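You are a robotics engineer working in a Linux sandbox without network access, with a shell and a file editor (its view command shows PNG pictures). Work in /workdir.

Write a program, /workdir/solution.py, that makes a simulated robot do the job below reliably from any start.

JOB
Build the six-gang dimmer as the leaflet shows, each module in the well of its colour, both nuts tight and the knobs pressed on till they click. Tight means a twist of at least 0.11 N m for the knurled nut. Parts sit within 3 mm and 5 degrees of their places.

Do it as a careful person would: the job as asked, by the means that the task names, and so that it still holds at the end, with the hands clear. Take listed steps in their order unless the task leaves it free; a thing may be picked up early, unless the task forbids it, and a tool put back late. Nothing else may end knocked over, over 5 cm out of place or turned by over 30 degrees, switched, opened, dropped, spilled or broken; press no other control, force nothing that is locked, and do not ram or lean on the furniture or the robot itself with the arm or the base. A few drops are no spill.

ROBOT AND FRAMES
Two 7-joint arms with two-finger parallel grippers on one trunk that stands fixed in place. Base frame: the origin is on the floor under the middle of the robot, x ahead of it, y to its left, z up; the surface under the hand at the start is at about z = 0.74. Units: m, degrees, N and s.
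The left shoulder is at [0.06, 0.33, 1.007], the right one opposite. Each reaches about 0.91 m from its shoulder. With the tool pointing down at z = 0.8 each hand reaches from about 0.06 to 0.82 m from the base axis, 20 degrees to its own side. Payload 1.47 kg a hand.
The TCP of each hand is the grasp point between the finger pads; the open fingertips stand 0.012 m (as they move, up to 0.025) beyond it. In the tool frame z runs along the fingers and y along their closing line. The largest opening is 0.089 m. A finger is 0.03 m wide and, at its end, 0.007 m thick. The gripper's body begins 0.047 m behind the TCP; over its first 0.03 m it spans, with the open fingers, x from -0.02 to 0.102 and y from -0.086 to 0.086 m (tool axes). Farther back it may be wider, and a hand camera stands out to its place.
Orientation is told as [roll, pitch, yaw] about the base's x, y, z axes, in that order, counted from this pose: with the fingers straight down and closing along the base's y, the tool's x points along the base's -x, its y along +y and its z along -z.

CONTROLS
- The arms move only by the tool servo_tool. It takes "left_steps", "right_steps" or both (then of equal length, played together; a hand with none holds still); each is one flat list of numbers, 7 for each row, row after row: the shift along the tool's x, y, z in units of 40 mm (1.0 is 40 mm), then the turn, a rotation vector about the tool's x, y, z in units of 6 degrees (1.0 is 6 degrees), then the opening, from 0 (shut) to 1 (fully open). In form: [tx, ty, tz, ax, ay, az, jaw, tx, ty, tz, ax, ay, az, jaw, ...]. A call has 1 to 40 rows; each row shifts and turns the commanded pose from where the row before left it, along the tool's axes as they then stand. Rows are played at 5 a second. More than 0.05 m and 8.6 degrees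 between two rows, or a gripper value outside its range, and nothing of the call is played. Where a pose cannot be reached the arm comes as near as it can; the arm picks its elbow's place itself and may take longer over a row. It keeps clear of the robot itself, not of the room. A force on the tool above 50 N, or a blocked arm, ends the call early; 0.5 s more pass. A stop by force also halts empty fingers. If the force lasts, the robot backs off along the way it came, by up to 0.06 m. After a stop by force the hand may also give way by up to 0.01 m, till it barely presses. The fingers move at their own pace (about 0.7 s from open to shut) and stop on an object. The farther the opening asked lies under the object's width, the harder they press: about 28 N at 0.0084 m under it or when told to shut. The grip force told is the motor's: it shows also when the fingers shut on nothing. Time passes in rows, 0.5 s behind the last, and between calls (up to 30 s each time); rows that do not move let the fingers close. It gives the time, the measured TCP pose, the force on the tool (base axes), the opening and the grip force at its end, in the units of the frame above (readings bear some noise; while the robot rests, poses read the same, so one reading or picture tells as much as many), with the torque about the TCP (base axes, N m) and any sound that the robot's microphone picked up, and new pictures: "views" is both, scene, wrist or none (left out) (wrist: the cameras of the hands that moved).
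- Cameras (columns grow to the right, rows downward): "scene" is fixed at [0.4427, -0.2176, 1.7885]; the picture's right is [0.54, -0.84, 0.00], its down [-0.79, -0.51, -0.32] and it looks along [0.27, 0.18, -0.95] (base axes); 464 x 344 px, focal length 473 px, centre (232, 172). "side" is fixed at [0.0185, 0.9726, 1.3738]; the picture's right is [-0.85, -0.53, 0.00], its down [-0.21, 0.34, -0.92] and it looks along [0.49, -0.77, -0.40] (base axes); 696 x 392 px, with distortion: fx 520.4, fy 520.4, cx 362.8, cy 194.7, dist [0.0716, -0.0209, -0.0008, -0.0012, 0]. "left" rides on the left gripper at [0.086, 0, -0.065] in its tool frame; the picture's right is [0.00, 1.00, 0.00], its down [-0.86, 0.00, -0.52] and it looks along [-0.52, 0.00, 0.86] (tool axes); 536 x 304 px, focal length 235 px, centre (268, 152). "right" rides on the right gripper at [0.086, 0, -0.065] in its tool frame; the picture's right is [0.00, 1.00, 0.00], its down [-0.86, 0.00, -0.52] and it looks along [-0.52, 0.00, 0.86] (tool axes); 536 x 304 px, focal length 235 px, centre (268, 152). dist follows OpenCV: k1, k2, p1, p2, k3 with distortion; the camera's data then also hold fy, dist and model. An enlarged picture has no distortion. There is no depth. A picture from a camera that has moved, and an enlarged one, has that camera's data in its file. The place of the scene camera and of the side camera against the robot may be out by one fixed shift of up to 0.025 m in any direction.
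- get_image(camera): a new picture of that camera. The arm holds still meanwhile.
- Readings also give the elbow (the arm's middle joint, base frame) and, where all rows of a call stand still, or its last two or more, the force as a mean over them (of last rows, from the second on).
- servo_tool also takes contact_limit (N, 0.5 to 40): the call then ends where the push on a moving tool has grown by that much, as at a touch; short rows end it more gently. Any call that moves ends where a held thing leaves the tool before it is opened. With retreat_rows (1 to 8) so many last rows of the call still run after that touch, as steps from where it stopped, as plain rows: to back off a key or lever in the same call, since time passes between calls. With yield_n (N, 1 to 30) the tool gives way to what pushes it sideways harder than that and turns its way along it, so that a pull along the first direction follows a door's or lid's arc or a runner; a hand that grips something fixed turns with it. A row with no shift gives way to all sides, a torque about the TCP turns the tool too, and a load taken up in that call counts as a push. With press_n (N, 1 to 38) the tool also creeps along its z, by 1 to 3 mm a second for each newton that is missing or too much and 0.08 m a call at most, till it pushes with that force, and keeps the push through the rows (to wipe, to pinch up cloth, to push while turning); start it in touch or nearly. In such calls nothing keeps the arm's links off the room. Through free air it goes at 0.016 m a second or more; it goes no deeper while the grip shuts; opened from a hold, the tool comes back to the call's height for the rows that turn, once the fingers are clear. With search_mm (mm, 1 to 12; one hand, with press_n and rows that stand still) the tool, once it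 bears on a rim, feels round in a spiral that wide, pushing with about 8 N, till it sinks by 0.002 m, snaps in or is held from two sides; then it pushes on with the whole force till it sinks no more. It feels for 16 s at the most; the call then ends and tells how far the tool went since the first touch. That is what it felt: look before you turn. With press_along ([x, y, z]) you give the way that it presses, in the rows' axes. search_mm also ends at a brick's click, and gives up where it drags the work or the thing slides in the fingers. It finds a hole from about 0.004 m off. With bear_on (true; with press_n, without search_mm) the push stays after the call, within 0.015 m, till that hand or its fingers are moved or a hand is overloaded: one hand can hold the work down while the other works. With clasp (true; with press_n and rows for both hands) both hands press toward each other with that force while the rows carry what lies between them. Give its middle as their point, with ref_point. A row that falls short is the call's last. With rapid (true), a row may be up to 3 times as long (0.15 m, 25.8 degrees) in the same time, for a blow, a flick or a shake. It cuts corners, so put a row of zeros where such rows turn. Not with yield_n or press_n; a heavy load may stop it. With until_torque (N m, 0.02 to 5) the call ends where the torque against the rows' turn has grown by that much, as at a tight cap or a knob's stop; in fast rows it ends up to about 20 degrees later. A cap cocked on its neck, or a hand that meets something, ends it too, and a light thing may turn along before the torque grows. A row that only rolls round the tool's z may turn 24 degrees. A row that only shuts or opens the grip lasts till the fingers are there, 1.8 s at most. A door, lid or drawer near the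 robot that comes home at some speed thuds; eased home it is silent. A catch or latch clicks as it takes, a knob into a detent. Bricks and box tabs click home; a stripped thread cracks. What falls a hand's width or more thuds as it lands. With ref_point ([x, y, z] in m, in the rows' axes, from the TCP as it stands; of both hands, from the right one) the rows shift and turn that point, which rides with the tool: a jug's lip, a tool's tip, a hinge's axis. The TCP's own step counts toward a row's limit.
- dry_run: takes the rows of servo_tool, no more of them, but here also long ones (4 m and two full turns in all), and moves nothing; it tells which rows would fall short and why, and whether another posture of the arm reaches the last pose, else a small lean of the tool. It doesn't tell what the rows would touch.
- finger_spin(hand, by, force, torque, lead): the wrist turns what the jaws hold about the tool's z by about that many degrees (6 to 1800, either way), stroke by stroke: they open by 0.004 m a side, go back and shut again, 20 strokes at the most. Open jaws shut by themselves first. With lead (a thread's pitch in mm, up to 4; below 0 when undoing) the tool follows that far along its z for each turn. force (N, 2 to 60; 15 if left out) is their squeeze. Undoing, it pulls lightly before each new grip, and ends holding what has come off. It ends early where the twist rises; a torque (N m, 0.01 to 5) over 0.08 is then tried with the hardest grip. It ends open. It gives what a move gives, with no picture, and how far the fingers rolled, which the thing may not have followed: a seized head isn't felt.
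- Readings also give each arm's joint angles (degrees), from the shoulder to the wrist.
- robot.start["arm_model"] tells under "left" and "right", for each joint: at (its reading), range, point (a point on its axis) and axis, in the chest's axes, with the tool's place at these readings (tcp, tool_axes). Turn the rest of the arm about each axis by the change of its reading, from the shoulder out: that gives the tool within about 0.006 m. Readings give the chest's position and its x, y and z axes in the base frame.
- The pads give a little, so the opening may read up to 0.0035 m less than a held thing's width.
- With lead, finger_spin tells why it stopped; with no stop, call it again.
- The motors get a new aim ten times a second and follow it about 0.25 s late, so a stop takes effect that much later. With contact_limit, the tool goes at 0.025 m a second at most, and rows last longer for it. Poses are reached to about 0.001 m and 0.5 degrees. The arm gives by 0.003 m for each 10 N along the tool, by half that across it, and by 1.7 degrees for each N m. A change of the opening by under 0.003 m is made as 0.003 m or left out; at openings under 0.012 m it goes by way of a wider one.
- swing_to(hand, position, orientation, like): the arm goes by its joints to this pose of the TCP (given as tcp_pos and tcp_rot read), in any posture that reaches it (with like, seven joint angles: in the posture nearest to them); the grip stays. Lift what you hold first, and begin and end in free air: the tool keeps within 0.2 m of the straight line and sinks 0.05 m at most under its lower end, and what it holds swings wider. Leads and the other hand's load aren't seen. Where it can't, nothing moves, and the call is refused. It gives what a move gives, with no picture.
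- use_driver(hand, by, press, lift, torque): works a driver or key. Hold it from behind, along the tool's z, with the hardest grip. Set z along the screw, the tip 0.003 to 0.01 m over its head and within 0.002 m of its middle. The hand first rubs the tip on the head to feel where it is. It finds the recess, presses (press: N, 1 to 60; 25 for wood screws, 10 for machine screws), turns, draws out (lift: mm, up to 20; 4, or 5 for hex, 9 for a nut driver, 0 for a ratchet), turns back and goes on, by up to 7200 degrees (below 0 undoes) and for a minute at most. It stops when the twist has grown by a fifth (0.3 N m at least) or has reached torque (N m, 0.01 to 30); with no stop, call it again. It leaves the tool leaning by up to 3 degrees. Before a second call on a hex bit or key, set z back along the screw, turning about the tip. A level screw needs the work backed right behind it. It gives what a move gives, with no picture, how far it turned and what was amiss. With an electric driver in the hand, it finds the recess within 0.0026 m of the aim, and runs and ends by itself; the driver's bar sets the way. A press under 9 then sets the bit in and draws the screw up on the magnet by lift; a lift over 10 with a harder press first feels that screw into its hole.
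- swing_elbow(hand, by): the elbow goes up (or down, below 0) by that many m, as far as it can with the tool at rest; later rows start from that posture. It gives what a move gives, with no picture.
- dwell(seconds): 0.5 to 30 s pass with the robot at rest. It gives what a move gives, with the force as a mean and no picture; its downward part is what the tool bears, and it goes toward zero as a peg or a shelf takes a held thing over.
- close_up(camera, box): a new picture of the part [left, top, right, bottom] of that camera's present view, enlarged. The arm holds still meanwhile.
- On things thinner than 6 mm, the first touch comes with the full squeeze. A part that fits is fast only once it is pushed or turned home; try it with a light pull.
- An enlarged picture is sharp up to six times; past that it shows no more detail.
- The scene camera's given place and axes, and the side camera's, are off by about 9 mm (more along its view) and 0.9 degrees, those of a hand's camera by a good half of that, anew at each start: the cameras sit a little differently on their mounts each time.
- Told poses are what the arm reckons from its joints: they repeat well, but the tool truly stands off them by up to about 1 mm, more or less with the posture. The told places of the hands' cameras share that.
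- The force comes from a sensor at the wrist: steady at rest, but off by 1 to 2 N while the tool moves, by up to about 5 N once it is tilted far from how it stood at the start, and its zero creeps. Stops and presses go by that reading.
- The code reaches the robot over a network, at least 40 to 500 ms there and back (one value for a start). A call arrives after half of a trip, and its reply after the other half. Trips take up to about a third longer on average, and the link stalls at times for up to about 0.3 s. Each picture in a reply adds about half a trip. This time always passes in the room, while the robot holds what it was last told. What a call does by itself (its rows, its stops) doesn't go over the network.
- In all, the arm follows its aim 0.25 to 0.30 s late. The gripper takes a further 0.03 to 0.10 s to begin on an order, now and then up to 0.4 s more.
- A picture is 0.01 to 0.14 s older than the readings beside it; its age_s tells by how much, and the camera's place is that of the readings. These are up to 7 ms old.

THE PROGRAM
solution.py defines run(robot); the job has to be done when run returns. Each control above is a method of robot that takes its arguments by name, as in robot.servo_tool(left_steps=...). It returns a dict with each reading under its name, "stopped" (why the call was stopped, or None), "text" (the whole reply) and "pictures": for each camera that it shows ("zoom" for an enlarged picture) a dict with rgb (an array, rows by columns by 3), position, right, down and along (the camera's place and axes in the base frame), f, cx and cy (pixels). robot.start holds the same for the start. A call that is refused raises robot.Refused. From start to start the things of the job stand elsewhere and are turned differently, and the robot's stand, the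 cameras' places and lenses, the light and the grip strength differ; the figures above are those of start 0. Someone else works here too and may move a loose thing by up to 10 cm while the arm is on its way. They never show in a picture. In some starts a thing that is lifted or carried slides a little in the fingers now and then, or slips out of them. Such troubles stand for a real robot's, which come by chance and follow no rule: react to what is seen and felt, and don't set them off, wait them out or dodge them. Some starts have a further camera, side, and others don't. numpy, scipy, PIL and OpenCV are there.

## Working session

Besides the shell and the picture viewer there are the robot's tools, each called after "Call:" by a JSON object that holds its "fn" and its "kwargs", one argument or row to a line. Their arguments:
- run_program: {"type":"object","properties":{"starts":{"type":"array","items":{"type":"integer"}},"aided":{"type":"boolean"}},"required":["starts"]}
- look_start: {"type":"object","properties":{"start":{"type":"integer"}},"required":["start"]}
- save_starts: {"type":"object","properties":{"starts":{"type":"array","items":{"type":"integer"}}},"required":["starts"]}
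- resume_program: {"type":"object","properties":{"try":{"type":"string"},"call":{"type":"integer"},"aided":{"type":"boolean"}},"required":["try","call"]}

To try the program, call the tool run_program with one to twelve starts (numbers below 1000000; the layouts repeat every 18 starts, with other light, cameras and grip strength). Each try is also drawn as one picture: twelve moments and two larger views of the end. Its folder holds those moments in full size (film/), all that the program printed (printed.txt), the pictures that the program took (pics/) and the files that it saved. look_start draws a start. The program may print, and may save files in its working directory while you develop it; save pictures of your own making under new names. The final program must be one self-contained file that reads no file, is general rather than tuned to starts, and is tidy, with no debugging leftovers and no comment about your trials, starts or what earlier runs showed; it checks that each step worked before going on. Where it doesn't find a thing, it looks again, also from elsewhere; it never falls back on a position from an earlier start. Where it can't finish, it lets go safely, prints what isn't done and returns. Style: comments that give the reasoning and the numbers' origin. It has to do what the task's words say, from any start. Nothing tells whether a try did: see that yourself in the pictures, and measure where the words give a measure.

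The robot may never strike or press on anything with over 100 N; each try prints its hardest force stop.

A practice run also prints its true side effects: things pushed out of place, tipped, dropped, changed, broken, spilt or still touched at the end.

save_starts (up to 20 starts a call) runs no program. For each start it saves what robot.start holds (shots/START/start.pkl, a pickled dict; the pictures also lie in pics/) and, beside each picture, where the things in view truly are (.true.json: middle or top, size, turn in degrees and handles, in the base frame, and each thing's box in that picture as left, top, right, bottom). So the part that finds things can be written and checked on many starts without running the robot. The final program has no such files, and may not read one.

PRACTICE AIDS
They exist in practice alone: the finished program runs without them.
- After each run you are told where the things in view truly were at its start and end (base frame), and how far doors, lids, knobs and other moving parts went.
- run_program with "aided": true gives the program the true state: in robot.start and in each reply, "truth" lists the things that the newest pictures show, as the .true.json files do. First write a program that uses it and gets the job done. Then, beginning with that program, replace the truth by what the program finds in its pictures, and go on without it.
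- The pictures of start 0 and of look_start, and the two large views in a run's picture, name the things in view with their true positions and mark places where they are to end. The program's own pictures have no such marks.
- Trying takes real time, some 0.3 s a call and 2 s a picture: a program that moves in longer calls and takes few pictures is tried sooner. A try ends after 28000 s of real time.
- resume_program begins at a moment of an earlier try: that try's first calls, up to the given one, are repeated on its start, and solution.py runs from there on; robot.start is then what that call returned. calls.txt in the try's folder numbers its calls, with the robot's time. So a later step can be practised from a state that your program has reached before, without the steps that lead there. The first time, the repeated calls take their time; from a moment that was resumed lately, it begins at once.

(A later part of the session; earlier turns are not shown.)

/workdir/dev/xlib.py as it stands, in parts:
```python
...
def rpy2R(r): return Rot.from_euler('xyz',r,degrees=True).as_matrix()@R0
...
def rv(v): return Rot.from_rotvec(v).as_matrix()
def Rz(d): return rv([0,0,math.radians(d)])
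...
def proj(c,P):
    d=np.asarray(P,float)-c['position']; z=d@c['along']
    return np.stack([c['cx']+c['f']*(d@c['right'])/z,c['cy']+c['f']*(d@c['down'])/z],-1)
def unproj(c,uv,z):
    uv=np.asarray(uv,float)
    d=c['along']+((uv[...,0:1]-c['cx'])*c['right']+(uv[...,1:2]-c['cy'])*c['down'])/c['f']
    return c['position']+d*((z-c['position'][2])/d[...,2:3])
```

View /tmp/a.png

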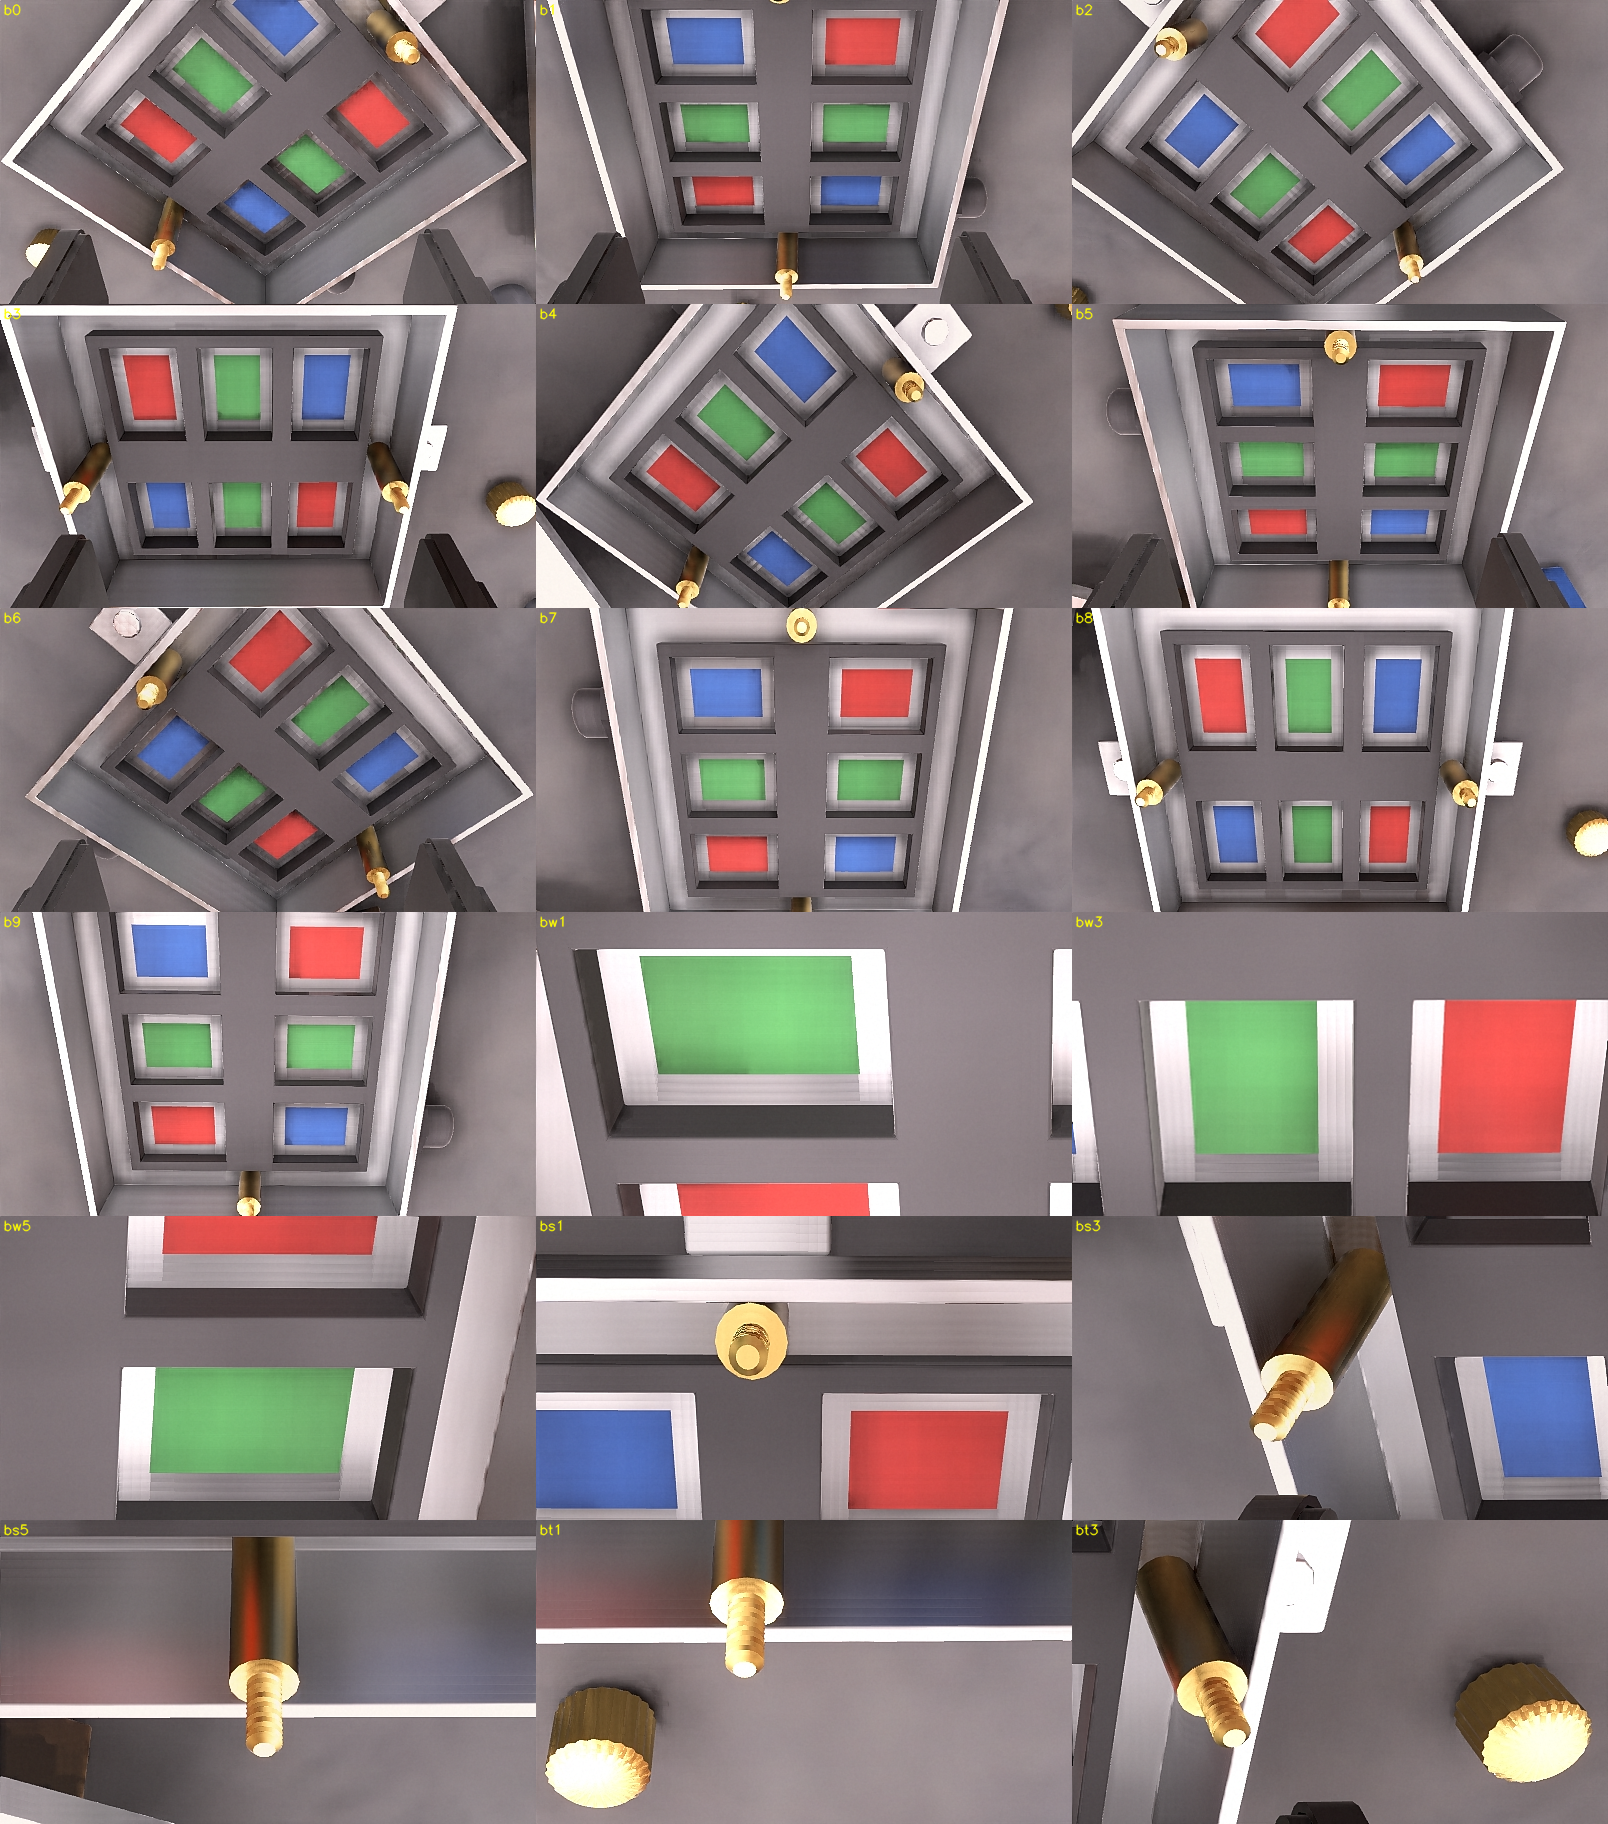

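View /tmp/b.png

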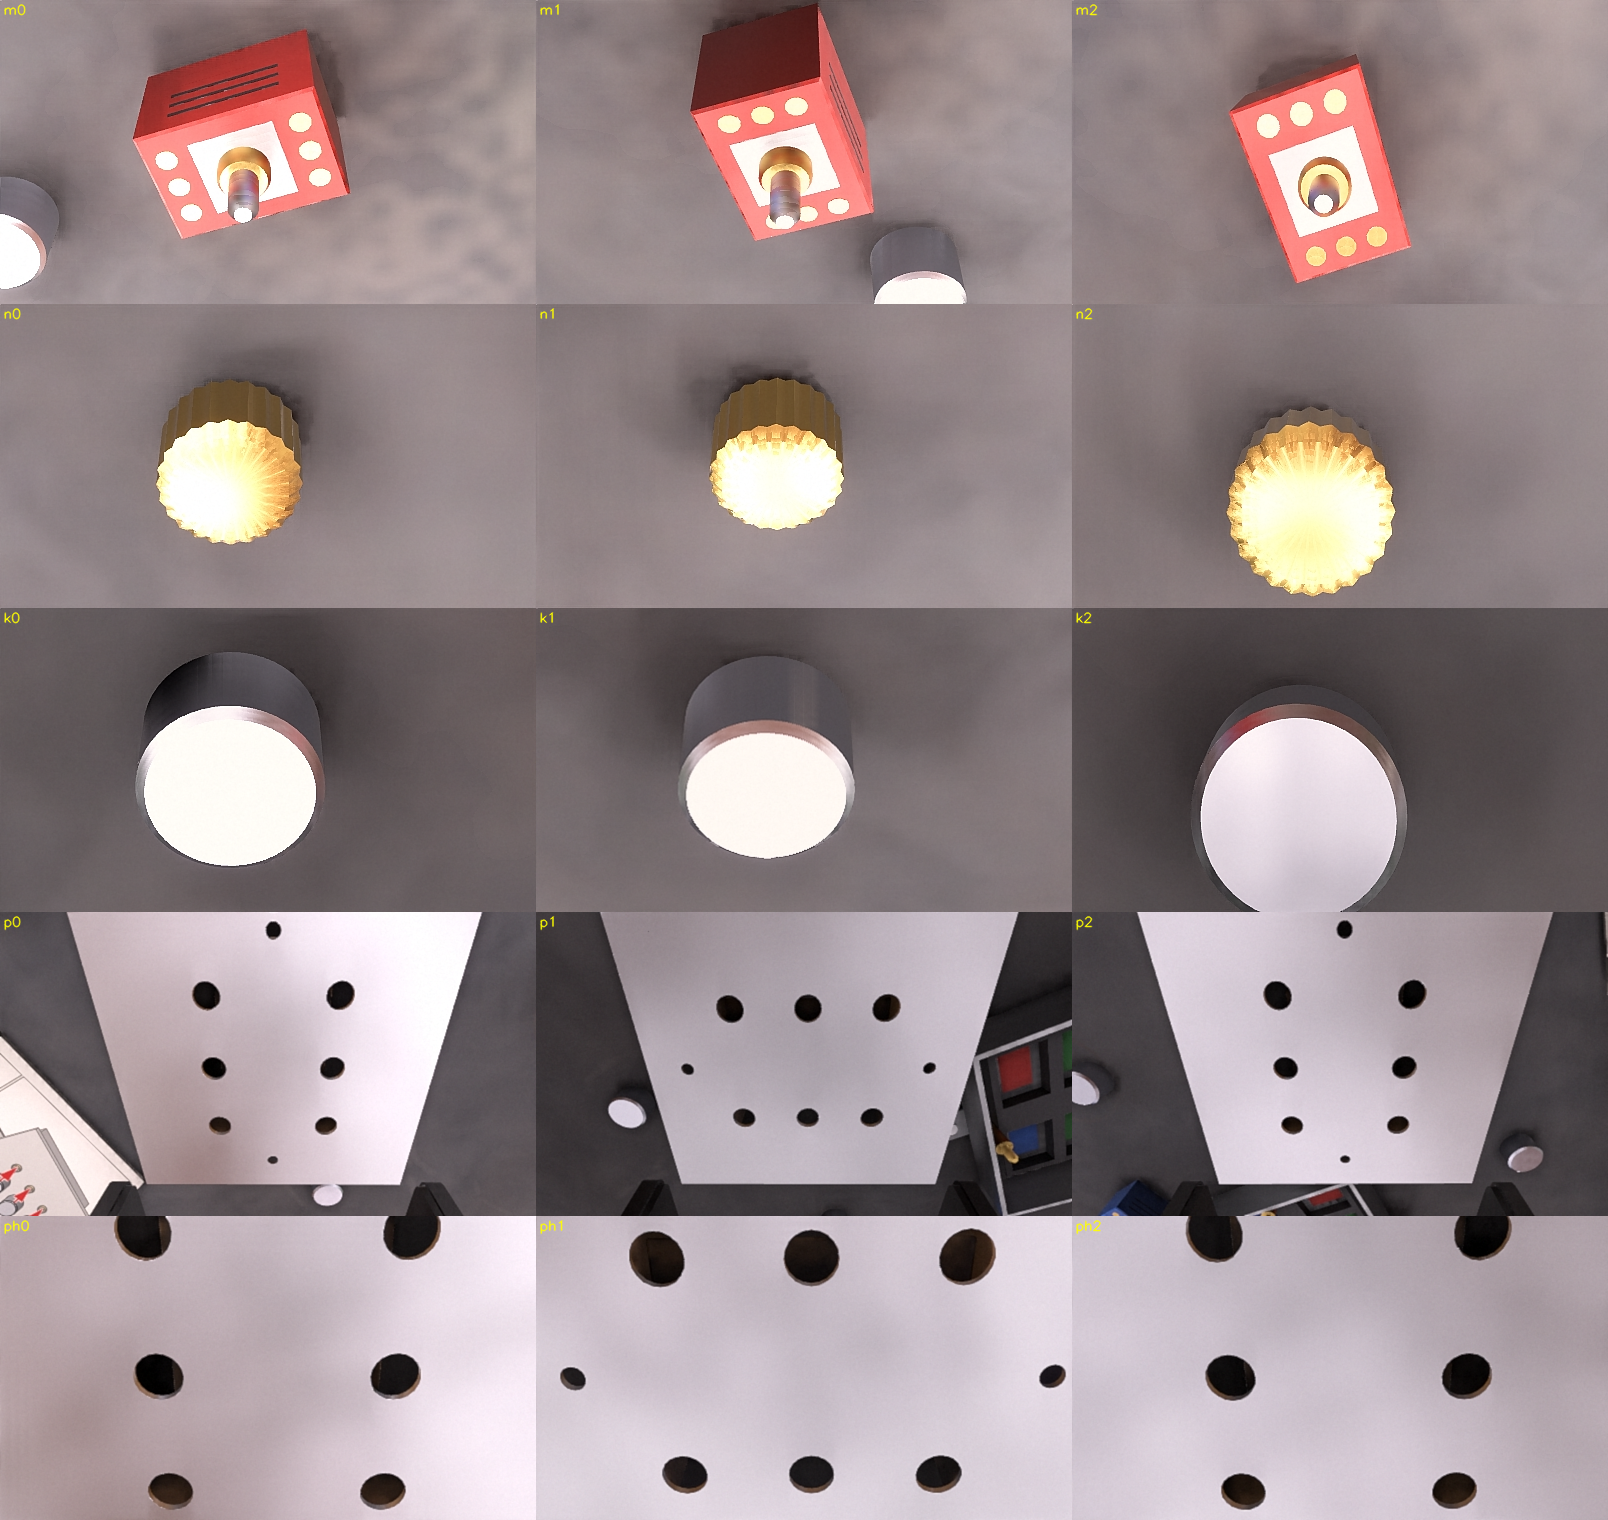

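```bash
cd /workdir/dev; cat > fit0.py <<'EOF'
from xlib import *
from scipy.optimize import least_squares
def load(d,n): return pickle.load(open(f'/workdir/runs/{d}/{n}.pkl','rb'))
def cam_of(p,he):
    C=np.stack([p['right'],p['down'],p['along']],1); U,_,V=np.linalg.svd(C); C=U@V
    C2=C@rv(he[3:6]); return dict(position=p['position']+C@he[:3],right=C2[:,0],down=C2[:,1],along=C2[:,2],f=p['f'],cx=p['cx'],cy=p['cy'])
def search(img,uv,nrm,r,sign=None,off=0.0):
    t=np.arange(-r-1,r+1.01,0.5); tan=nrm[:,::-1]*[1,-1]
    prof=0
    for k in(-1.5,0,1.5):
        q=(uv[:,None]+t[None,:,None]*nrm[:,None]+k*tan[:,None]-off).astype(np.float32)
        prof=prof+cv2.remap(img,q[...,0],q[...,1],cv2.INTER_LINEAR,borderMode=cv2.BORDER_REPLICATE)/3
    g=prof[:,2:]-prof[:,:-2]
    if g.ndim==3: g=np.linalg.norm(g,axis=2)
    elif sign is not None: g=g*np.reshape(sign,(-1,1))
    else: g=abs(g)
    tt=t[1:-1]; k=np.clip(np.argmax(g*np.exp(-0.5*(tt/r)**2),1),1,len(tt)-2); i=np.arange(len(k))
    a,b,c=g[i,k-1],g[i,k],g[i,k+1]; d=np.clip(0.5*(a-c)/np.minimum(a-2*b+c,-1e-6),-1,1)
    return tt[k]+0.5*d,b
def rect(cx,cy,hx,hy,z,n=6,sides=(0,1,2,3)):
    s=np.linspace(-0.8,0.8,n); P=[];N=[]
    for k,(nx,ny) in enumerate([(1,0),(-1,0),(0,1),(0,-1)]):
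        if k not in sides: continue
        for u in s:
            P.append([cx+(nx*hx if nx else u*hx),cy+(ny*hy if ny else u*hy),z]); N.append([nx,ny,0])
    return np.array(P),np.array(N,float)
def circ(cx,cy,r,z,n=24):
    a=np.arange(n)*2*np.pi/n; N=np.stack([np.cos(a),np.sin(a),0*a],1); return N*r+[cx,cy,z],N
def normals(c,P,N):
    T=np.cross([0,0,1.],N); uv=proj(c,P); t=proj(c,P+T*1e-4)-uv; n=t[:,::-1]*[1,-1]; n/=np.linalg.norm(n,axis=1)[:,None]
    n*=np.sign(((proj(c,P+N*1e-4)-uv)*n).sum(1))[:,None]; return uv,n
if __name__=='__main__':
    for n in ['b7','b8','b9']:
        p=load('005_start0',n); im=p['rgb'].astype(int); sat=im.max(2)-im.min(2)
        k,lab,st,ce=cv2.connectedComponentsWithStats((sat>50).astype(np.uint8))
        for i in range(1,k):
            if st[i,4]>800:
                ys,xs=np.nonzero(lab==i); W=unproj(p,np.stack([xs,ys],1)+.5,0.742)[:,:2].astype(np.float32); print(n,im[lab==i].mean(0).round(),np.round(cv2.minAreaRect(W*1000)[0],1),np.round(cv2.minAreaRect(W*1000)[1],1),round(cv2.minAreaRect(W*1000)[2],1))
    for n in ['p0','p1','p2']:
        p=load('005_start0',n); im=p['rgb'].astype(int)
        k,lab,st,ce=cv2.connectedComponentsWithStats((im.mean(2)<120).astype(np.uint8))
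        for i in range(1,k):
            if 20<st[i,4]<800:
                ys,xs=np.nonzero(lab==i); W=unproj(p,np.stack([xs,ys],1)+.5,0.778)[:,:2].astype(np.float32); c,r=cv2.minEnclosingCircle(W*1000); print(n,np.round((Rz(115)@[c[0]-710,c[1]-166,0])[:2],1),round(2*r,1))
EOF
python3 fit0.py
```

```text
b7 [ 96. 127. 205.] [643.8 -11.2] [17.2 27.2] 89.9
b7 [219.  83.  80.] [585.3 -10.9] [17.6 27.5] 89.9
b7 [116. 184. 115.] [644.   23.2] [16.4 26.4] 89.9
b7 [106. 170. 104.] [585.5  23.5] [16.  26.3] 89.9
b7 [222.  86.  83.] [644.2  58. ] [17.6 27.7] 90.0
b7 [ 94. 123. 200.] [585.7  58.3] [17.1 27.1] 90.0
b8 [227.  88.  84.] [635.7  58.4] [18.  27.4] 89.7
b8 [ 85. 112. 186.] [635.6 -10.8] [17.4 26.6] 89.9
b8 [111. 177. 110.] [635.5  23.7] [16.8 26.3] 89.4
b8 [ 84. 110. 183.] [577.3  58.7] [17.5 26.6] 89.9
b8 [202.  75.  72.] [576.9 -10.5] [17.9 27.1] 89.9
b8 [ 97. 157.  95.] [576.8  24.1] [16.3 24.8] 89.4
b9 [102. 133. 215.] [576.6  50.1] [27.3 17.2] 0.3
b9 [244.  96.  93.] [635.   49.8] [27.5 17.9] 0.3
b9 [111. 177. 109.] [576.3  15.5] [26.5 16.8] 0.3
b9 [124. 195. 123.] [634.9  15.2] [26.4 16.5] 0.4
b9 [227.  87.  84.] [576.1 -19.2] [27.8 17.8] 0.4
b9 [ 95. 125. 204.] [634.7 -19.3] [27.  16.9] 0.4
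p0 [60.9 -1.9] 6.4
p0 [34.1 29.3] 13.0
p0 [ 34.5 -33.5] 12.9
p0 [-2.9 29.1] 13.0
p0 [ -2.6 -33.8] 12.8
p0 [-40.   28.8] 13.1
p0 [-39.8 -34. ] 12.6
p0 [-66.5  -2.8] 6.2
p0 [-78.8 170.4] 12.0
p0 [-91.2 181.2] 10.0
p0 [-99.9 169.1] 11.8
p0 [-112.7  178.3] 15.1
p1 [-35.1  29. ] 13.2
p1 [ 2.  29.1] 13.3
p1 [39.2 29.3] 13.2
p1 [66.3 -1.9] 6.5
p1 [-61.5  -2.6] 6.6
p1 [-34.6 -33.7] 13.0
p1 [  2.6 -33.5] 13.1
p1 [ 39.6 -33.6] 13.1
p1 [ 174.6 -119.6] 39.8
p2 [-61.8   2.3] 6.8
p2 [-34.8 -28.9] 13.0
p2 [-35.2  34. ] 13.4
p2 [  2.3 -28.6] 12.8
p2 [ 1.9 34.4] 13.2
p2 [ 39.4 -28.2] 12.6
p2 [39.2 34.6] 12.9
p2 [66.1  3.3] 6.0
```

Call:
{"fn": "save_starts", "kwargs": {
  "starts": [18,36,54,1000,1001,5002,77777,123456]
}}

```text
shots/18: start.pkl, pics/000_scene.true.json, pics/000_right.true.json, pics/000_left.true.json, pics/000_side.true.json
shots/36: start.pkl, pics/000_scene.true.json, pics/000_right.true.json, pics/000_left.true.json, pics/000_side.true.json
shots/54: start.pkl, pics/000_scene.true.json, pics/000_right.true.json, pics/000_left.true.json, pics/000_side.true.json
shots/1000: start.pkl, pics/000_scene.true.json, pics/000_right.true.json, pics/000_left.true.json, pics/000_side.true.json
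shots/1001: start.pkl, pics/000_scene.true.json, pics/000_right.true.json, pics/000_left.true.json, pics/000_side.true.json
shots/5002: start.pkl, pics/000_scene.true.json, pics/000_right.true.json, pics/000_left.true.json, pics/000_side.true.json
shots/77777: start.pkl, pics/000_scene.true.json, pics/000_right.true.json, pics/000_left.true.json, pics/000_side.true.json
shots/123456: start.pkl, pics/000_scene.true.json, pics/000_right.true.json, pics/000_left.true.json, pics/000_side.true.json
```

```bash
cd /workdir/dev; python3 -c "
import json,pickle
for s in [0,18,36,54,10,1000,11,1001,16,5002,17,77777,12,123456]:
    t=json.load(open(f'../shots/{s}/pics/000_scene.true.json'))['things']; d=pickle.load(open(f'../shots/{s}/start.pkl','rb'))
    print(s,s%18,t[0]['centre'],t[0]['yaw'],t[0]['foot_top_z'],[x['centre'] for x in t if x['name']=='faceplate'],list(d['pictures']),d['pictures']['scene']['position'],d['pictures']['scene']['f'],d['pictures']['left']['f'],d['left_tcp_pos'])
"
cat > fit1.py <<'EOF'
from fit0 import *
# plate with left hand: hand-eye + geometry
pics=[load('005_start0',n) for n in ['p0','p1','p2','ph0','ph1','ph2']]
def model(g):
    px,py,sx,r,rs,h=g; L=[]
    for i in(-1,0,1):
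        for j in(-.5,.5): P,N=circ(i*px,j*py,r,0); L.append((P,N))
    for i in(-1,1): L.append(circ(i*sx,0,rs,0))
    P,N=rect(0,0,h,h,0,30); L.append((P,-N))
    return np.vstack([l[0] for l in L]),np.vstack([l[1] for l in L])
v=np.array([0,0,0,0,0,0,.71,.166,np.radians(-115), .036,.061,.062,.0062,.0031,.0815]); v[:3]=0
def world(v):
    P,N=model(v[9:]); R=rv([0,0,v[8]]); return P@R.T+[v[6],v[7],.778],N@R.T
for off in (0.5,0.0):
  for r in [25,15,8,4,3]:
    obs=[]
    for p in pics:
        c=cam_of(p,v[:6]); P,N=world(v); uv,n=normals(c,P,N); d,s=search(p['rgb'].astype(np.float32).mean(2),uv,n,r,1,off)
        ok=(s>15)&(uv[:,0]>5)&(uv[:,0]<530)&(uv[:,1]>5)&(uv[:,1]<270); obs.append((ok,uv+d[:,None]*n,n))
    def res(v):
        P,N=world(v); return np.concatenate([((proj(cam_of(p,v[:6]),P)-q)*n).sum(1)[ok] for p,(ok,q,n) in zip(pics,obs)])
    o=least_squares(res,v,loss='cauchy',f_scale=r/4,x_scale=1e-3); v=o.x
  print(off,np.median(abs(o.fun)),v[:3]*1e3,np.degrees(v[3:6]),v[6:8],np.degrees(v[8]),v[9:]*1e3)
EOF
python3 fit1.py
```

```text
0 0 [0.696, -0.157, 0.762] -91.0 [0.74, 0.785] [[0.71, 0.166, 0.775]] ['scene', 'right', 'left', 'side'] [ 0.4427 -0.2176  1.7885] 472.6 235.3 [0.4356, 0.1556, 1.023]
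18 0 [0.696, -0.157, 0.762] -91.0 [0.74, 0.785] [[0.71, 0.166, 0.775]] ['scene', 'right', 'left', 'side'] [0.3797 0.0081 1.7936] 472.6 235.3 [0.444, 0.1286, 1.0243]
36 0 [0.696, -0.157, 0.762] -91.0 [0.74, 0.785] [[0.71, 0.166, 0.775]] ['scene', 'right', 'left', 'side'] [0.3768 0.0735 1.7873] 458.4 235.3 [0.4242, 0.1855, 1.0188]
54 0 [0.696, -0.157, 0.762] -91.0 [0.74, 0.785] [[0.71, 0.166, 0.775]] ['scene', 'right', 'left', 'side'] [0.3329 0.1195 1.8911] 472.6 235.3 [0.4532, 0.6641, 1.073]
10 10 [0.725, -0.074, 0.762] 95.0 [0.74, 0.785] [[0.579, 0.204, 0.775]] ['scene', 'right', 'left', 'side'] [0.3752 0.1447 1.7732] 453.4 235.3 [0.3716, 0.1256, 1.0811]
1000 10 [0.725, -0.074, 0.762] 95.0 [0.74, 0.785] [[0.579, 0.204, 0.775]] ['scene', 'right', 'left', 'side'] [ 0.3847 -0.0611  1.7977] 401.4 235.3 [0.4383, 0.1487, 1.0273]
11 11 [0.549, 0.029, 0.762] -61.0 [0.74, 0.785] [[0.529, 0.19, 0.775]] ['scene', 'right', 'left', 'side'] [ 0.4603 -0.1795  1.797 ] 370.9 235.3 [0.4466, 0.1202, 1.0537]
1001 11 [0.549, 0.029, 0.762] -61.0 [0.74, 0.785] [[0.529, 0.19, 0.775]] ['scene', 'right', 'left', 'side'] [ 0.4122 -0.4013  1.7436] 325.8 235.3 [0.3815, 0.0864, 1.0807]
16 16 [0.732, -0.16, 0.762] -107.0 [0.74, 0.785] [[0.668, 0.171, 0.775]] ['scene', 'right', 'left', 'side'] [ 0.3696 -0.2562  1.8607] 448.6 235.3 [0.37, 0.1295, 1.1021]
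5002 16 [0.732, -0.16, 0.762] -107.0 [0.74, 0.785] [[0.668, 0.171, 0.775]] ['scene', 'right', 'left', 'side'] [ 0.4551 -0.0456  1.7846] 463.7 235.3 [0.4543, 0.0881, 1.0428]
17 17 [0.463, -0.185, 0.762] 79.0 [0.74, 0.785] [[0.596, 0.353, 0.775]] ['scene', 'right', 'left', 'side'] [0.4434 0.0921 1.7921] 353.5 235.3 [0.3771, 0.1059, 1.0972]
77777 17 [0.463, -0.185, 0.762] 79.0 [0.74, 0.785] [[0.596, 0.353, 0.775]] ['scene', 'right', 'left', 'side'] [ 0.2776 -0.0158  1.7563] 358.8 235.3 [0.4406, 0.1426, 1.0273]
12 12 [0.513, -0.053, 0.762] 95.0 [0.74, 0.785] [[0.546, 0.191, 0.775]] ['scene', 'right', 'left', 'side'] [0.4387 0.1722 1.7596] 365.0 235.3 [0.406, 0.2221, 1.0675]
123456 12 [0.513, -0.053, 0.762] 95.0 [0.74, 0.785] [[0.546, 0.191, 0.775]] ['scene', 'right', 'left', 'side'] [0.4063 0.2164 1.7387] 383.2 235.3 [0.4206, 0.1927, 1.0246]
0.5 0.1966176720120875 [ 3.4259 -3.3966  6.1836] [-0.1404 -2.5717  3.5263] [0.7104 0.1662] -118.8981658572947 [35.449  59.9562 60.9383  6.2384  3.1098 81.508 ]
0.0 0.22021558705386013 [ 3.765  -3.4915  7.2139] [-0.2013 -2.693   3.9092] [0.7104 0.1662] -119.32221532894883 [35.209  59.5438 60.5354  6.1965  3.0832 80.9312]
```

```bash
cd /workdir/dev; cat > fit2.py <<'EOF'
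from fit0 import *
names=['b%d'%i for i in range(10)]+['bw1','bw3','bw5','bs1']
pics=[load('005_start0',n) for n in names]
G=dict(px=.0355,py=.060,pw=.0085,pl=.0135,ww=.0145,wl=.020,wz=.008,ro=.076,ri=.074,rz=.032)
K=list(G)
def model(g):
    g=dict(zip(K,g)); L=[]
    for i in(-1,0,1):
        for j in(-.5,.5):
            cx,cy=i*g['px'],j*g['py']
            P,N=rect(cx,cy,g['pw'],g['pl'],0); L.append((P,N,np.zeros(len(P)),np.tile([cx,cy],(len(P),1))))
            P,N=rect(cx,cy,g['ww'],g['wl'],g['wz']); L.append((P,N,np.ones(len(P)),np.tile([cx,cy],(len(P),1))))
    P,N=rect(0,0,g['ro'],g['ro'],g['rz'],30); L.append((P,N,np.ones(len(P))*2,P[:,:2]*0))
    P,N=rect(0,0,g['ri'],g['ri'],g['rz'],30); L.append((P,-N,np.ones(len(P))*3,P[:,:2]*0))
    return [np.concatenate([l[k] for l in L]) for k in range(4)]
Z=0.742
def world(v):
    P,N,k,C=model(v[9:]); R=rv([0,0,v[8]]); return P@R.T+[v[6],v[7],Z],N@R.T
def draw(v,fn,idx=(0,1,3,7,8,10)):
    ims=[]
    for i in idx:
        p=pics[i]; im=cv2.resize(p['rgb'][...,::-1],None,fx=1.5,fy=1.5)
        for u in proj(cam_of(p,v[:6]),world(v)[0]): cv2.circle(im,tuple(int(a*16*1.5) for a in u-.33),16,(0,255,255),-1,cv2.LINE_AA,4)
        ims.append(im)
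    cv2.imwrite(fn,np.vstack([np.hstack(ims[i:i+2]) for i in range(0,len(ims),2)]))
if __name__=='__main__':
  v=np.array([0,0,0,0,0,0,.610,.0195,np.radians(-90)]+list(G.values()))
  def stage(v,rs,kinds,free):
    for r in rs:
        obs=[]; Pm,Nm,kind,C=model(v[9:]); g=dict(zip(K,v[9:]))
        for p in pics:
            c=cam_of(p,v[:6]); P,N=world(v); uv,n=normals(c,P,N); im=p['rgb'].astype(np.float32); rr=r*(p['f']/600)**.5
            E=rv([0,0,-v[8]])@(c['position']-[v[6],v[7],Z])
            top=Pm+(E-Pm)*(g['wz']/E[2]); vis=(abs(top[:,:2]-C)<[g['ww']-.001,g['wl']-.001]).all(1)
            d0,s0=search(im.max(2)-im.min(2),uv,n,rr,-1,.5); d1,s1=search(im.mean(2),uv,n,rr,-1,.5)
            facing=((E-Pm)*Nm).sum(1)>0.005
            ok=np.where(kind==0,vis&(s0>10),np.where(kind==1,facing&(s1>5),s1>10))&np.isin(kind,kinds)
            d2,s2=search(im.mean(2),uv,n,rr,None,.5)
            d=np.where(kind==0,d0,np.where(kind==1,d2,d1))
            ok=np.where(kind==1,(s2>6)&np.isin(kind,kinds),ok)
            ok&=(uv[:,0]>5)&(uv[:,0]<530)&(uv[:,1]>5)&(uv[:,1]<299); obs.append((ok,uv+d[:,None]*n,n))
        def res(w):
            u=v.copy(); u[free]=w; P,N=world(u); return np.concatenate([((proj(cam_of(p,u[:6]),P)-q)*n).sum(1)[ok]*600/p['f'] for p,(ok,q,n) in zip(pics,obs)])
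        o=least_squares(res,v[free],loss='cauchy',f_scale=max(r/4,1),x_scale=1e-3); v=v.copy(); v[free]=o.x
    print(np.median(abs(o.fun)),v[:3]*1e3,np.degrees(v[3:6]),v[6:8],np.degrees(v[8]),dict(zip(K,np.round(v[9:]*1e3,2).tolist()))); return v
  v=stage(v,[30,20,12,8,5],[0],list(range(9)))
  v=stage(v,[5,4],[0],list(range(13)))
  np.save('v2.npy',v)
  draw(v,'/tmp/a.png')
EOF
python3 fit2.py
```

```text
0.998357969349234 [ 1.915 -0.762 -6.412] [0.2982 0.645  0.0227] [0.61   0.0198] -90.01982663235457 {'px': 35.5, 'py': 60.0, 'pw': 8.5, 'pl': 13.5, 'ww': 14.5, 'wl': 20.0, 'wz': 8.0, 'ro': 76.0, 'ri': 74.0, 'rz': 32.0}
0.2766963006405191 [ 2.2139 -0.9756 -7.2377] [0.2093 0.5644 0.0315] [0.61   0.0198] -90.04189156926292 {'px': 35.36, 'py': 59.78, 'pw': 8.93, 'pl': 13.89, 'ww': 14.5, 'wl': 20.0, 'wz': 8.0, 'ro': 76.0, 'ri': 74.0, 'rz': 32.0}
```

View /tmp/a.png

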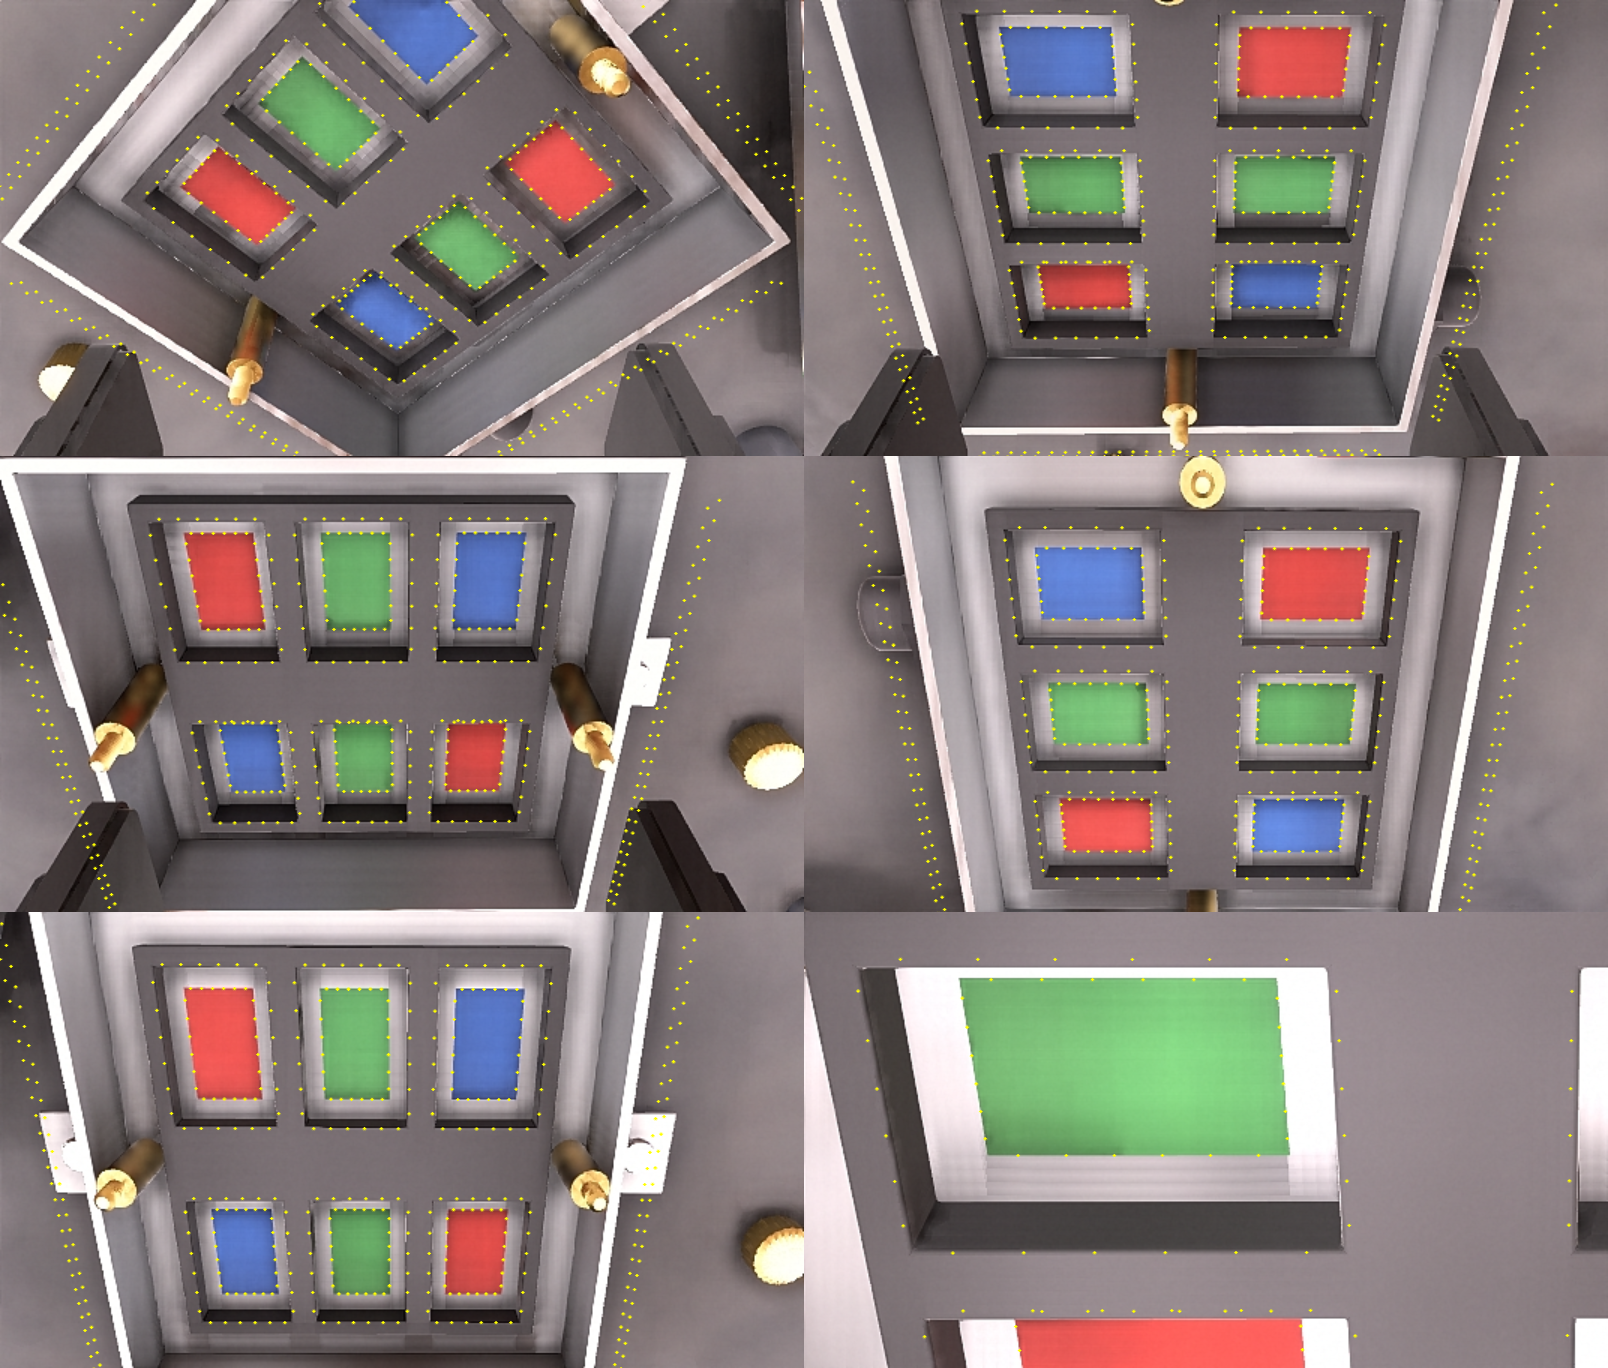

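```bash
cd /workdir/dev; python3 - <<'EOF'
import re
s=open('fit2.py').read()
s=s.replace("ww=.0145,wl=.020,wz=.008,ro=.076,ri=.074,rz=.032","ww=.0139,wl=.0194,wz=.008,ro=.070,ri=.068,rz=.032")
s=s.replace("  np.save(","  v=stage(v,[15,10,6,4],[1,2,3],list(range(13,19)))\n  v=stage(v,[4,3],[0,1,2,3],list(range(19)))\n  v[9:11]=.0355,.06;v=stage(v,[4,3],[0,1,2,3],list(range(9))+list(range(11,19)))\n  np.save(")
open('fit2.py','w').write(s)
EOF
python3 fit2.py
cat > fit3.py <<'EOF'
from fit0 import *
v=np.load('v2.npy'); he=v[:6]
def sil(c,x,y,r,z0,z1,n=6):
    d=np.array([x,y])-c['position'][:2]; L=np.linalg.norm(d); a=math.atan2(d[1],d[0]); b=math.acos(min(1,r/L))
    out=[]
    for s in(1,-1):
        t=a+math.pi+s*b
        out+=[[x+r*math.cos(t),y+r*math.sin(t),z] for z in np.linspace(z0,z1,n)]
    return np.array(out)
def show(items,fn,sc=1.5,cols=2):
    ims=[]
    for n,f in items:
        p=load('005_start0',n); c=cam_of(p,he); im=cv2.resize(p['rgb'][...,::-1],None,fx=sc,fy=sc,interpolation=cv2.INTER_CUBIC)
        for u in proj(c,f(c)): cv2.circle(im,tuple(int(a*16) for a in u*sc-.5),14,(255,255,0),-1,cv2.LINE_AA,4)
        ims.append(im)
    cv2.imwrite(fn,np.vstack([np.hstack(ims[i:i+cols]) for i in range(0,len(ims),cols)]))
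def tri(obs):
    A=np.zeros((3,3));b=np.zeros(3)
    for n,uv in obs:
        c=cam_of(load('005_start0',n),he); d=c['along']+((uv[0]-c['cx'])*c['right']+(uv[1]-c['cy'])*c['down'])/c['f']; d/=np.linalg.norm(d); M=np.eye(3)-np.outer(d,d); A+=M;b+=M@c['position']
    return np.linalg.solve(A,b)
if __name__=='__main__':
    print('stud tip',tri([('bs1',(212,141)),('bs3',(194,216)),('bs5',(264,229))]),tri([('bt1',(208,149)),('bt3',(163,217))]))
    print('shoulder',tri([('bs1',(215,125)),('bs3',(226,166)),('bs5',(264,162))]))
    print('shaft tip',tri([('m0',(243,214)),('m1',(248,221)),('m2',(251,203))]))
    print('knob top',tri([('k0',(230,178)),('k1',(230,187)),('k2',(227,212))]))
    print('nut top',tri([('n0',(229,178)),('n1',(240,173)),('n2',(239,207))]))
    print('dots',tri([('m0',(166,160)),('m1',(302,206)),('m2',(305,236))]),tri([('m0',(300,122)),('m1',(260,106)),('m2',(263,101))]),tri([('m0',(319,177)),('m1',(193,124)),('m2',(196,126))]))
EOF
python3 fit3.py
```

```text
1.0022201644974473 [ 2.1644 -0.8925 -6.3981] [0.2687 0.5643 0.0778] [0.61   0.0198] -90.10550841541097 {'px': 35.5, 'py': 60.0, 'pw': 8.5, 'pl': 13.5, 'ww': 13.9, 'wl': 19.4, 'wz': 8.0, 'ro': 70.0, 'ri': 68.0, 'rz': 32.0}
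0.27951626600006485 [ 2.1795 -0.9541 -7.2327] [0.2155 0.5756 0.025 ] [0.61   0.0198] -90.0293170553917 {'px': 35.36, 'py': 59.78, 'pw': 8.93, 'pl': 13.9, 'ww': 13.9, 'wl': 19.4, 'wz': 8.0, 'ro': 70.0, 'ri': 68.0, 'rz': 32.0}
0.4022488616832651 [ 2.1795 -0.9541 -7.2327] [0.2155 0.5756 0.025 ] [0.61   0.0198] -90.0293170553917 {'px': 35.36, 'py': 59.78, 'pw': 8.93, 'pl': 13.9, 'ww': 13.93, 'wl': 19.42, 'wz': 8.79, 'ro': 68.67, 'ri': 65.77, 'rz': 29.63}
0.35611581220466915 [ 2.0301 -1.2272 -7.4981] [ 0.1292  0.6202 -0.0024] [0.61   0.0199] -89.98433667535166 {'px': 35.41, 'py': 59.89, 'pw': 8.95, 'pl': 13.92, 'ww': 13.96, 'wl': 19.46, 'wz': 8.78, 'ro': 68.77, 'ri': 65.88, 'rz': 29.65}
0.3669934428234201 [ 2.0718 -1.3394 -7.8166] [0.0887 0.6078 0.0121] [0.61   0.0199] -90.00178989347872 {'px': 35.5, 'py': 60.0, 'pw': 8.96, 'pl': 13.94, 'ww': 13.99, 'wl': 19.49, 'wz': 8.78, 'ro': 68.89, 'ri': 65.99, 'rz': 29.7}
stud tip [0.61   0.081  0.7826] [ 0.6099 -0.0411  0.7828]
shoulder [0.6099 0.0811 0.7715]
shaft tip [ 0.6515 -0.234   0.7825]
knob top [ 0.5908 -0.2682  0.7525]
nut top [ 0.5822 -0.1074  0.7496]
dots [ 0.6336 -0.2445  0.7555] [ 0.6631 -0.2346  0.7562] [ 0.6664 -0.2253  0.7775]
```

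```bash
cd /workdir/dev; cat > fit4.py <<'EOF'
from fit3 import *
import fit3
v=np.load('v2.npy'); he=v[:6].copy()
p=load('005_start0','b3'); Rt=rpy2R(p['state']['right_tcp_rot']); C=np.stack([p['right'],p['down'],p['along']],1)
he[:3]+=C.T@[0,0,0.003]; print(he[:3]); np.save('he.npy',he); fit3.he=he
ims=[]
for n in ['b3','b5']:
    p=load('005_start0',n); c=cam_of(p,he); Rt=rpy2R(p['state']['right_tcp_rot']); t=np.array(p['state']['right_tcp_pos'])
    for s in(-1,1):
        P=[[x,s*.0444,.012] for x in np.linspace(-.015,.015,9)]+[[.015,s*.0444,z] for z in np.linspace(-.01,.012,9)]+[[.015,s*y,.012] for y in np.linspace(.0444,.0514,5)]
        uv=proj(c,np.array(P)@Rt.T+t); o=(uv[8]-[60,25]).astype(int); o=np.clip(o,0,[536-120,304-85])
        im=cv2.resize(p['rgb'][o[1]:o[1]+85,o[0]:o[0]+120,::-1],None,fx=6,fy=6,interpolation=cv2.INTER_CUBIC); im=(255*(im/255.)**.6).astype(np.uint8)
        for u in uv: cv2.circle(im,tuple(int(a*16) for a in (u-o)*6-.5),24,(255,255,0),-1,cv2.LINE_AA,4)
        ims.append(im)
cv2.imwrite('/tmp/a.png',np.vstack([np.hstack(ims[:2]),np.hstack(ims[2:])]))
print('top dots',tri([('m0',(166,160)),('m1',(302,206)),('m2',(245,256))]),tri([('m0',(300,122)),('m1',(193,124)),('m2',(196,126))]),tri([('m0',(319,177)),('m1',(260,106)),('m2',(263,101))]))
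def mod(c):
    R=Rz(109); o=np.array([.6515,-.234,.74]); L=[rect(0,0,.0135,.019,.027,12)[0],rect(0,0,.0135,.019,0,12)[0],rect(0,0,.009,.009,.027,6)[0],circ(0,0,.005,.027)[0],circ(0,0,.005,.032)[0],circ(0,0,.0018,.045,10)[0],circ(0,0,.003,.042,12)[0]]
    for i in(-1,0,1):
        for j in(-1,1): L.append(circ(i*.007,j*.014,.0022,.027,10)[0])
    return np.vstack(L)@R.T+o
def knob(c): return np.vstack([circ(.5908,-.2682,.0108,.756,30)[0],circ(.5908,-.2682,.012,.7548,30)[0],circ(.5908,-.2682,.012,.74,30)[0]])
def nut(c): return np.vstack([circ(.5822,-.1074,.009,.752,30)[0],circ(.5822,-.1074,.009,.74,30)[0]])
def stud(c): return np.vstack([circ(.61,.081,.0045,.7745,20)[0],circ(.61,.081,.0015,.7857,10)[0],sil(c,.61,.081,.0025,.7745,.784)])
show([('m0',mod),('m1',mod),('k0',knob),('k1',knob),('n0',nut),('n2',nut),('bs3',stud),('bs5',stud)],'/tmp/b.png')
EOF
python3 fit4.py
```

```text
[ 0.0021  0.0002 -0.0104]
top dots [ 0.6341 -0.2383  0.7639] [ 0.6626 -0.2231  0.7704] [ 0.667  -0.2363  0.7702]
```

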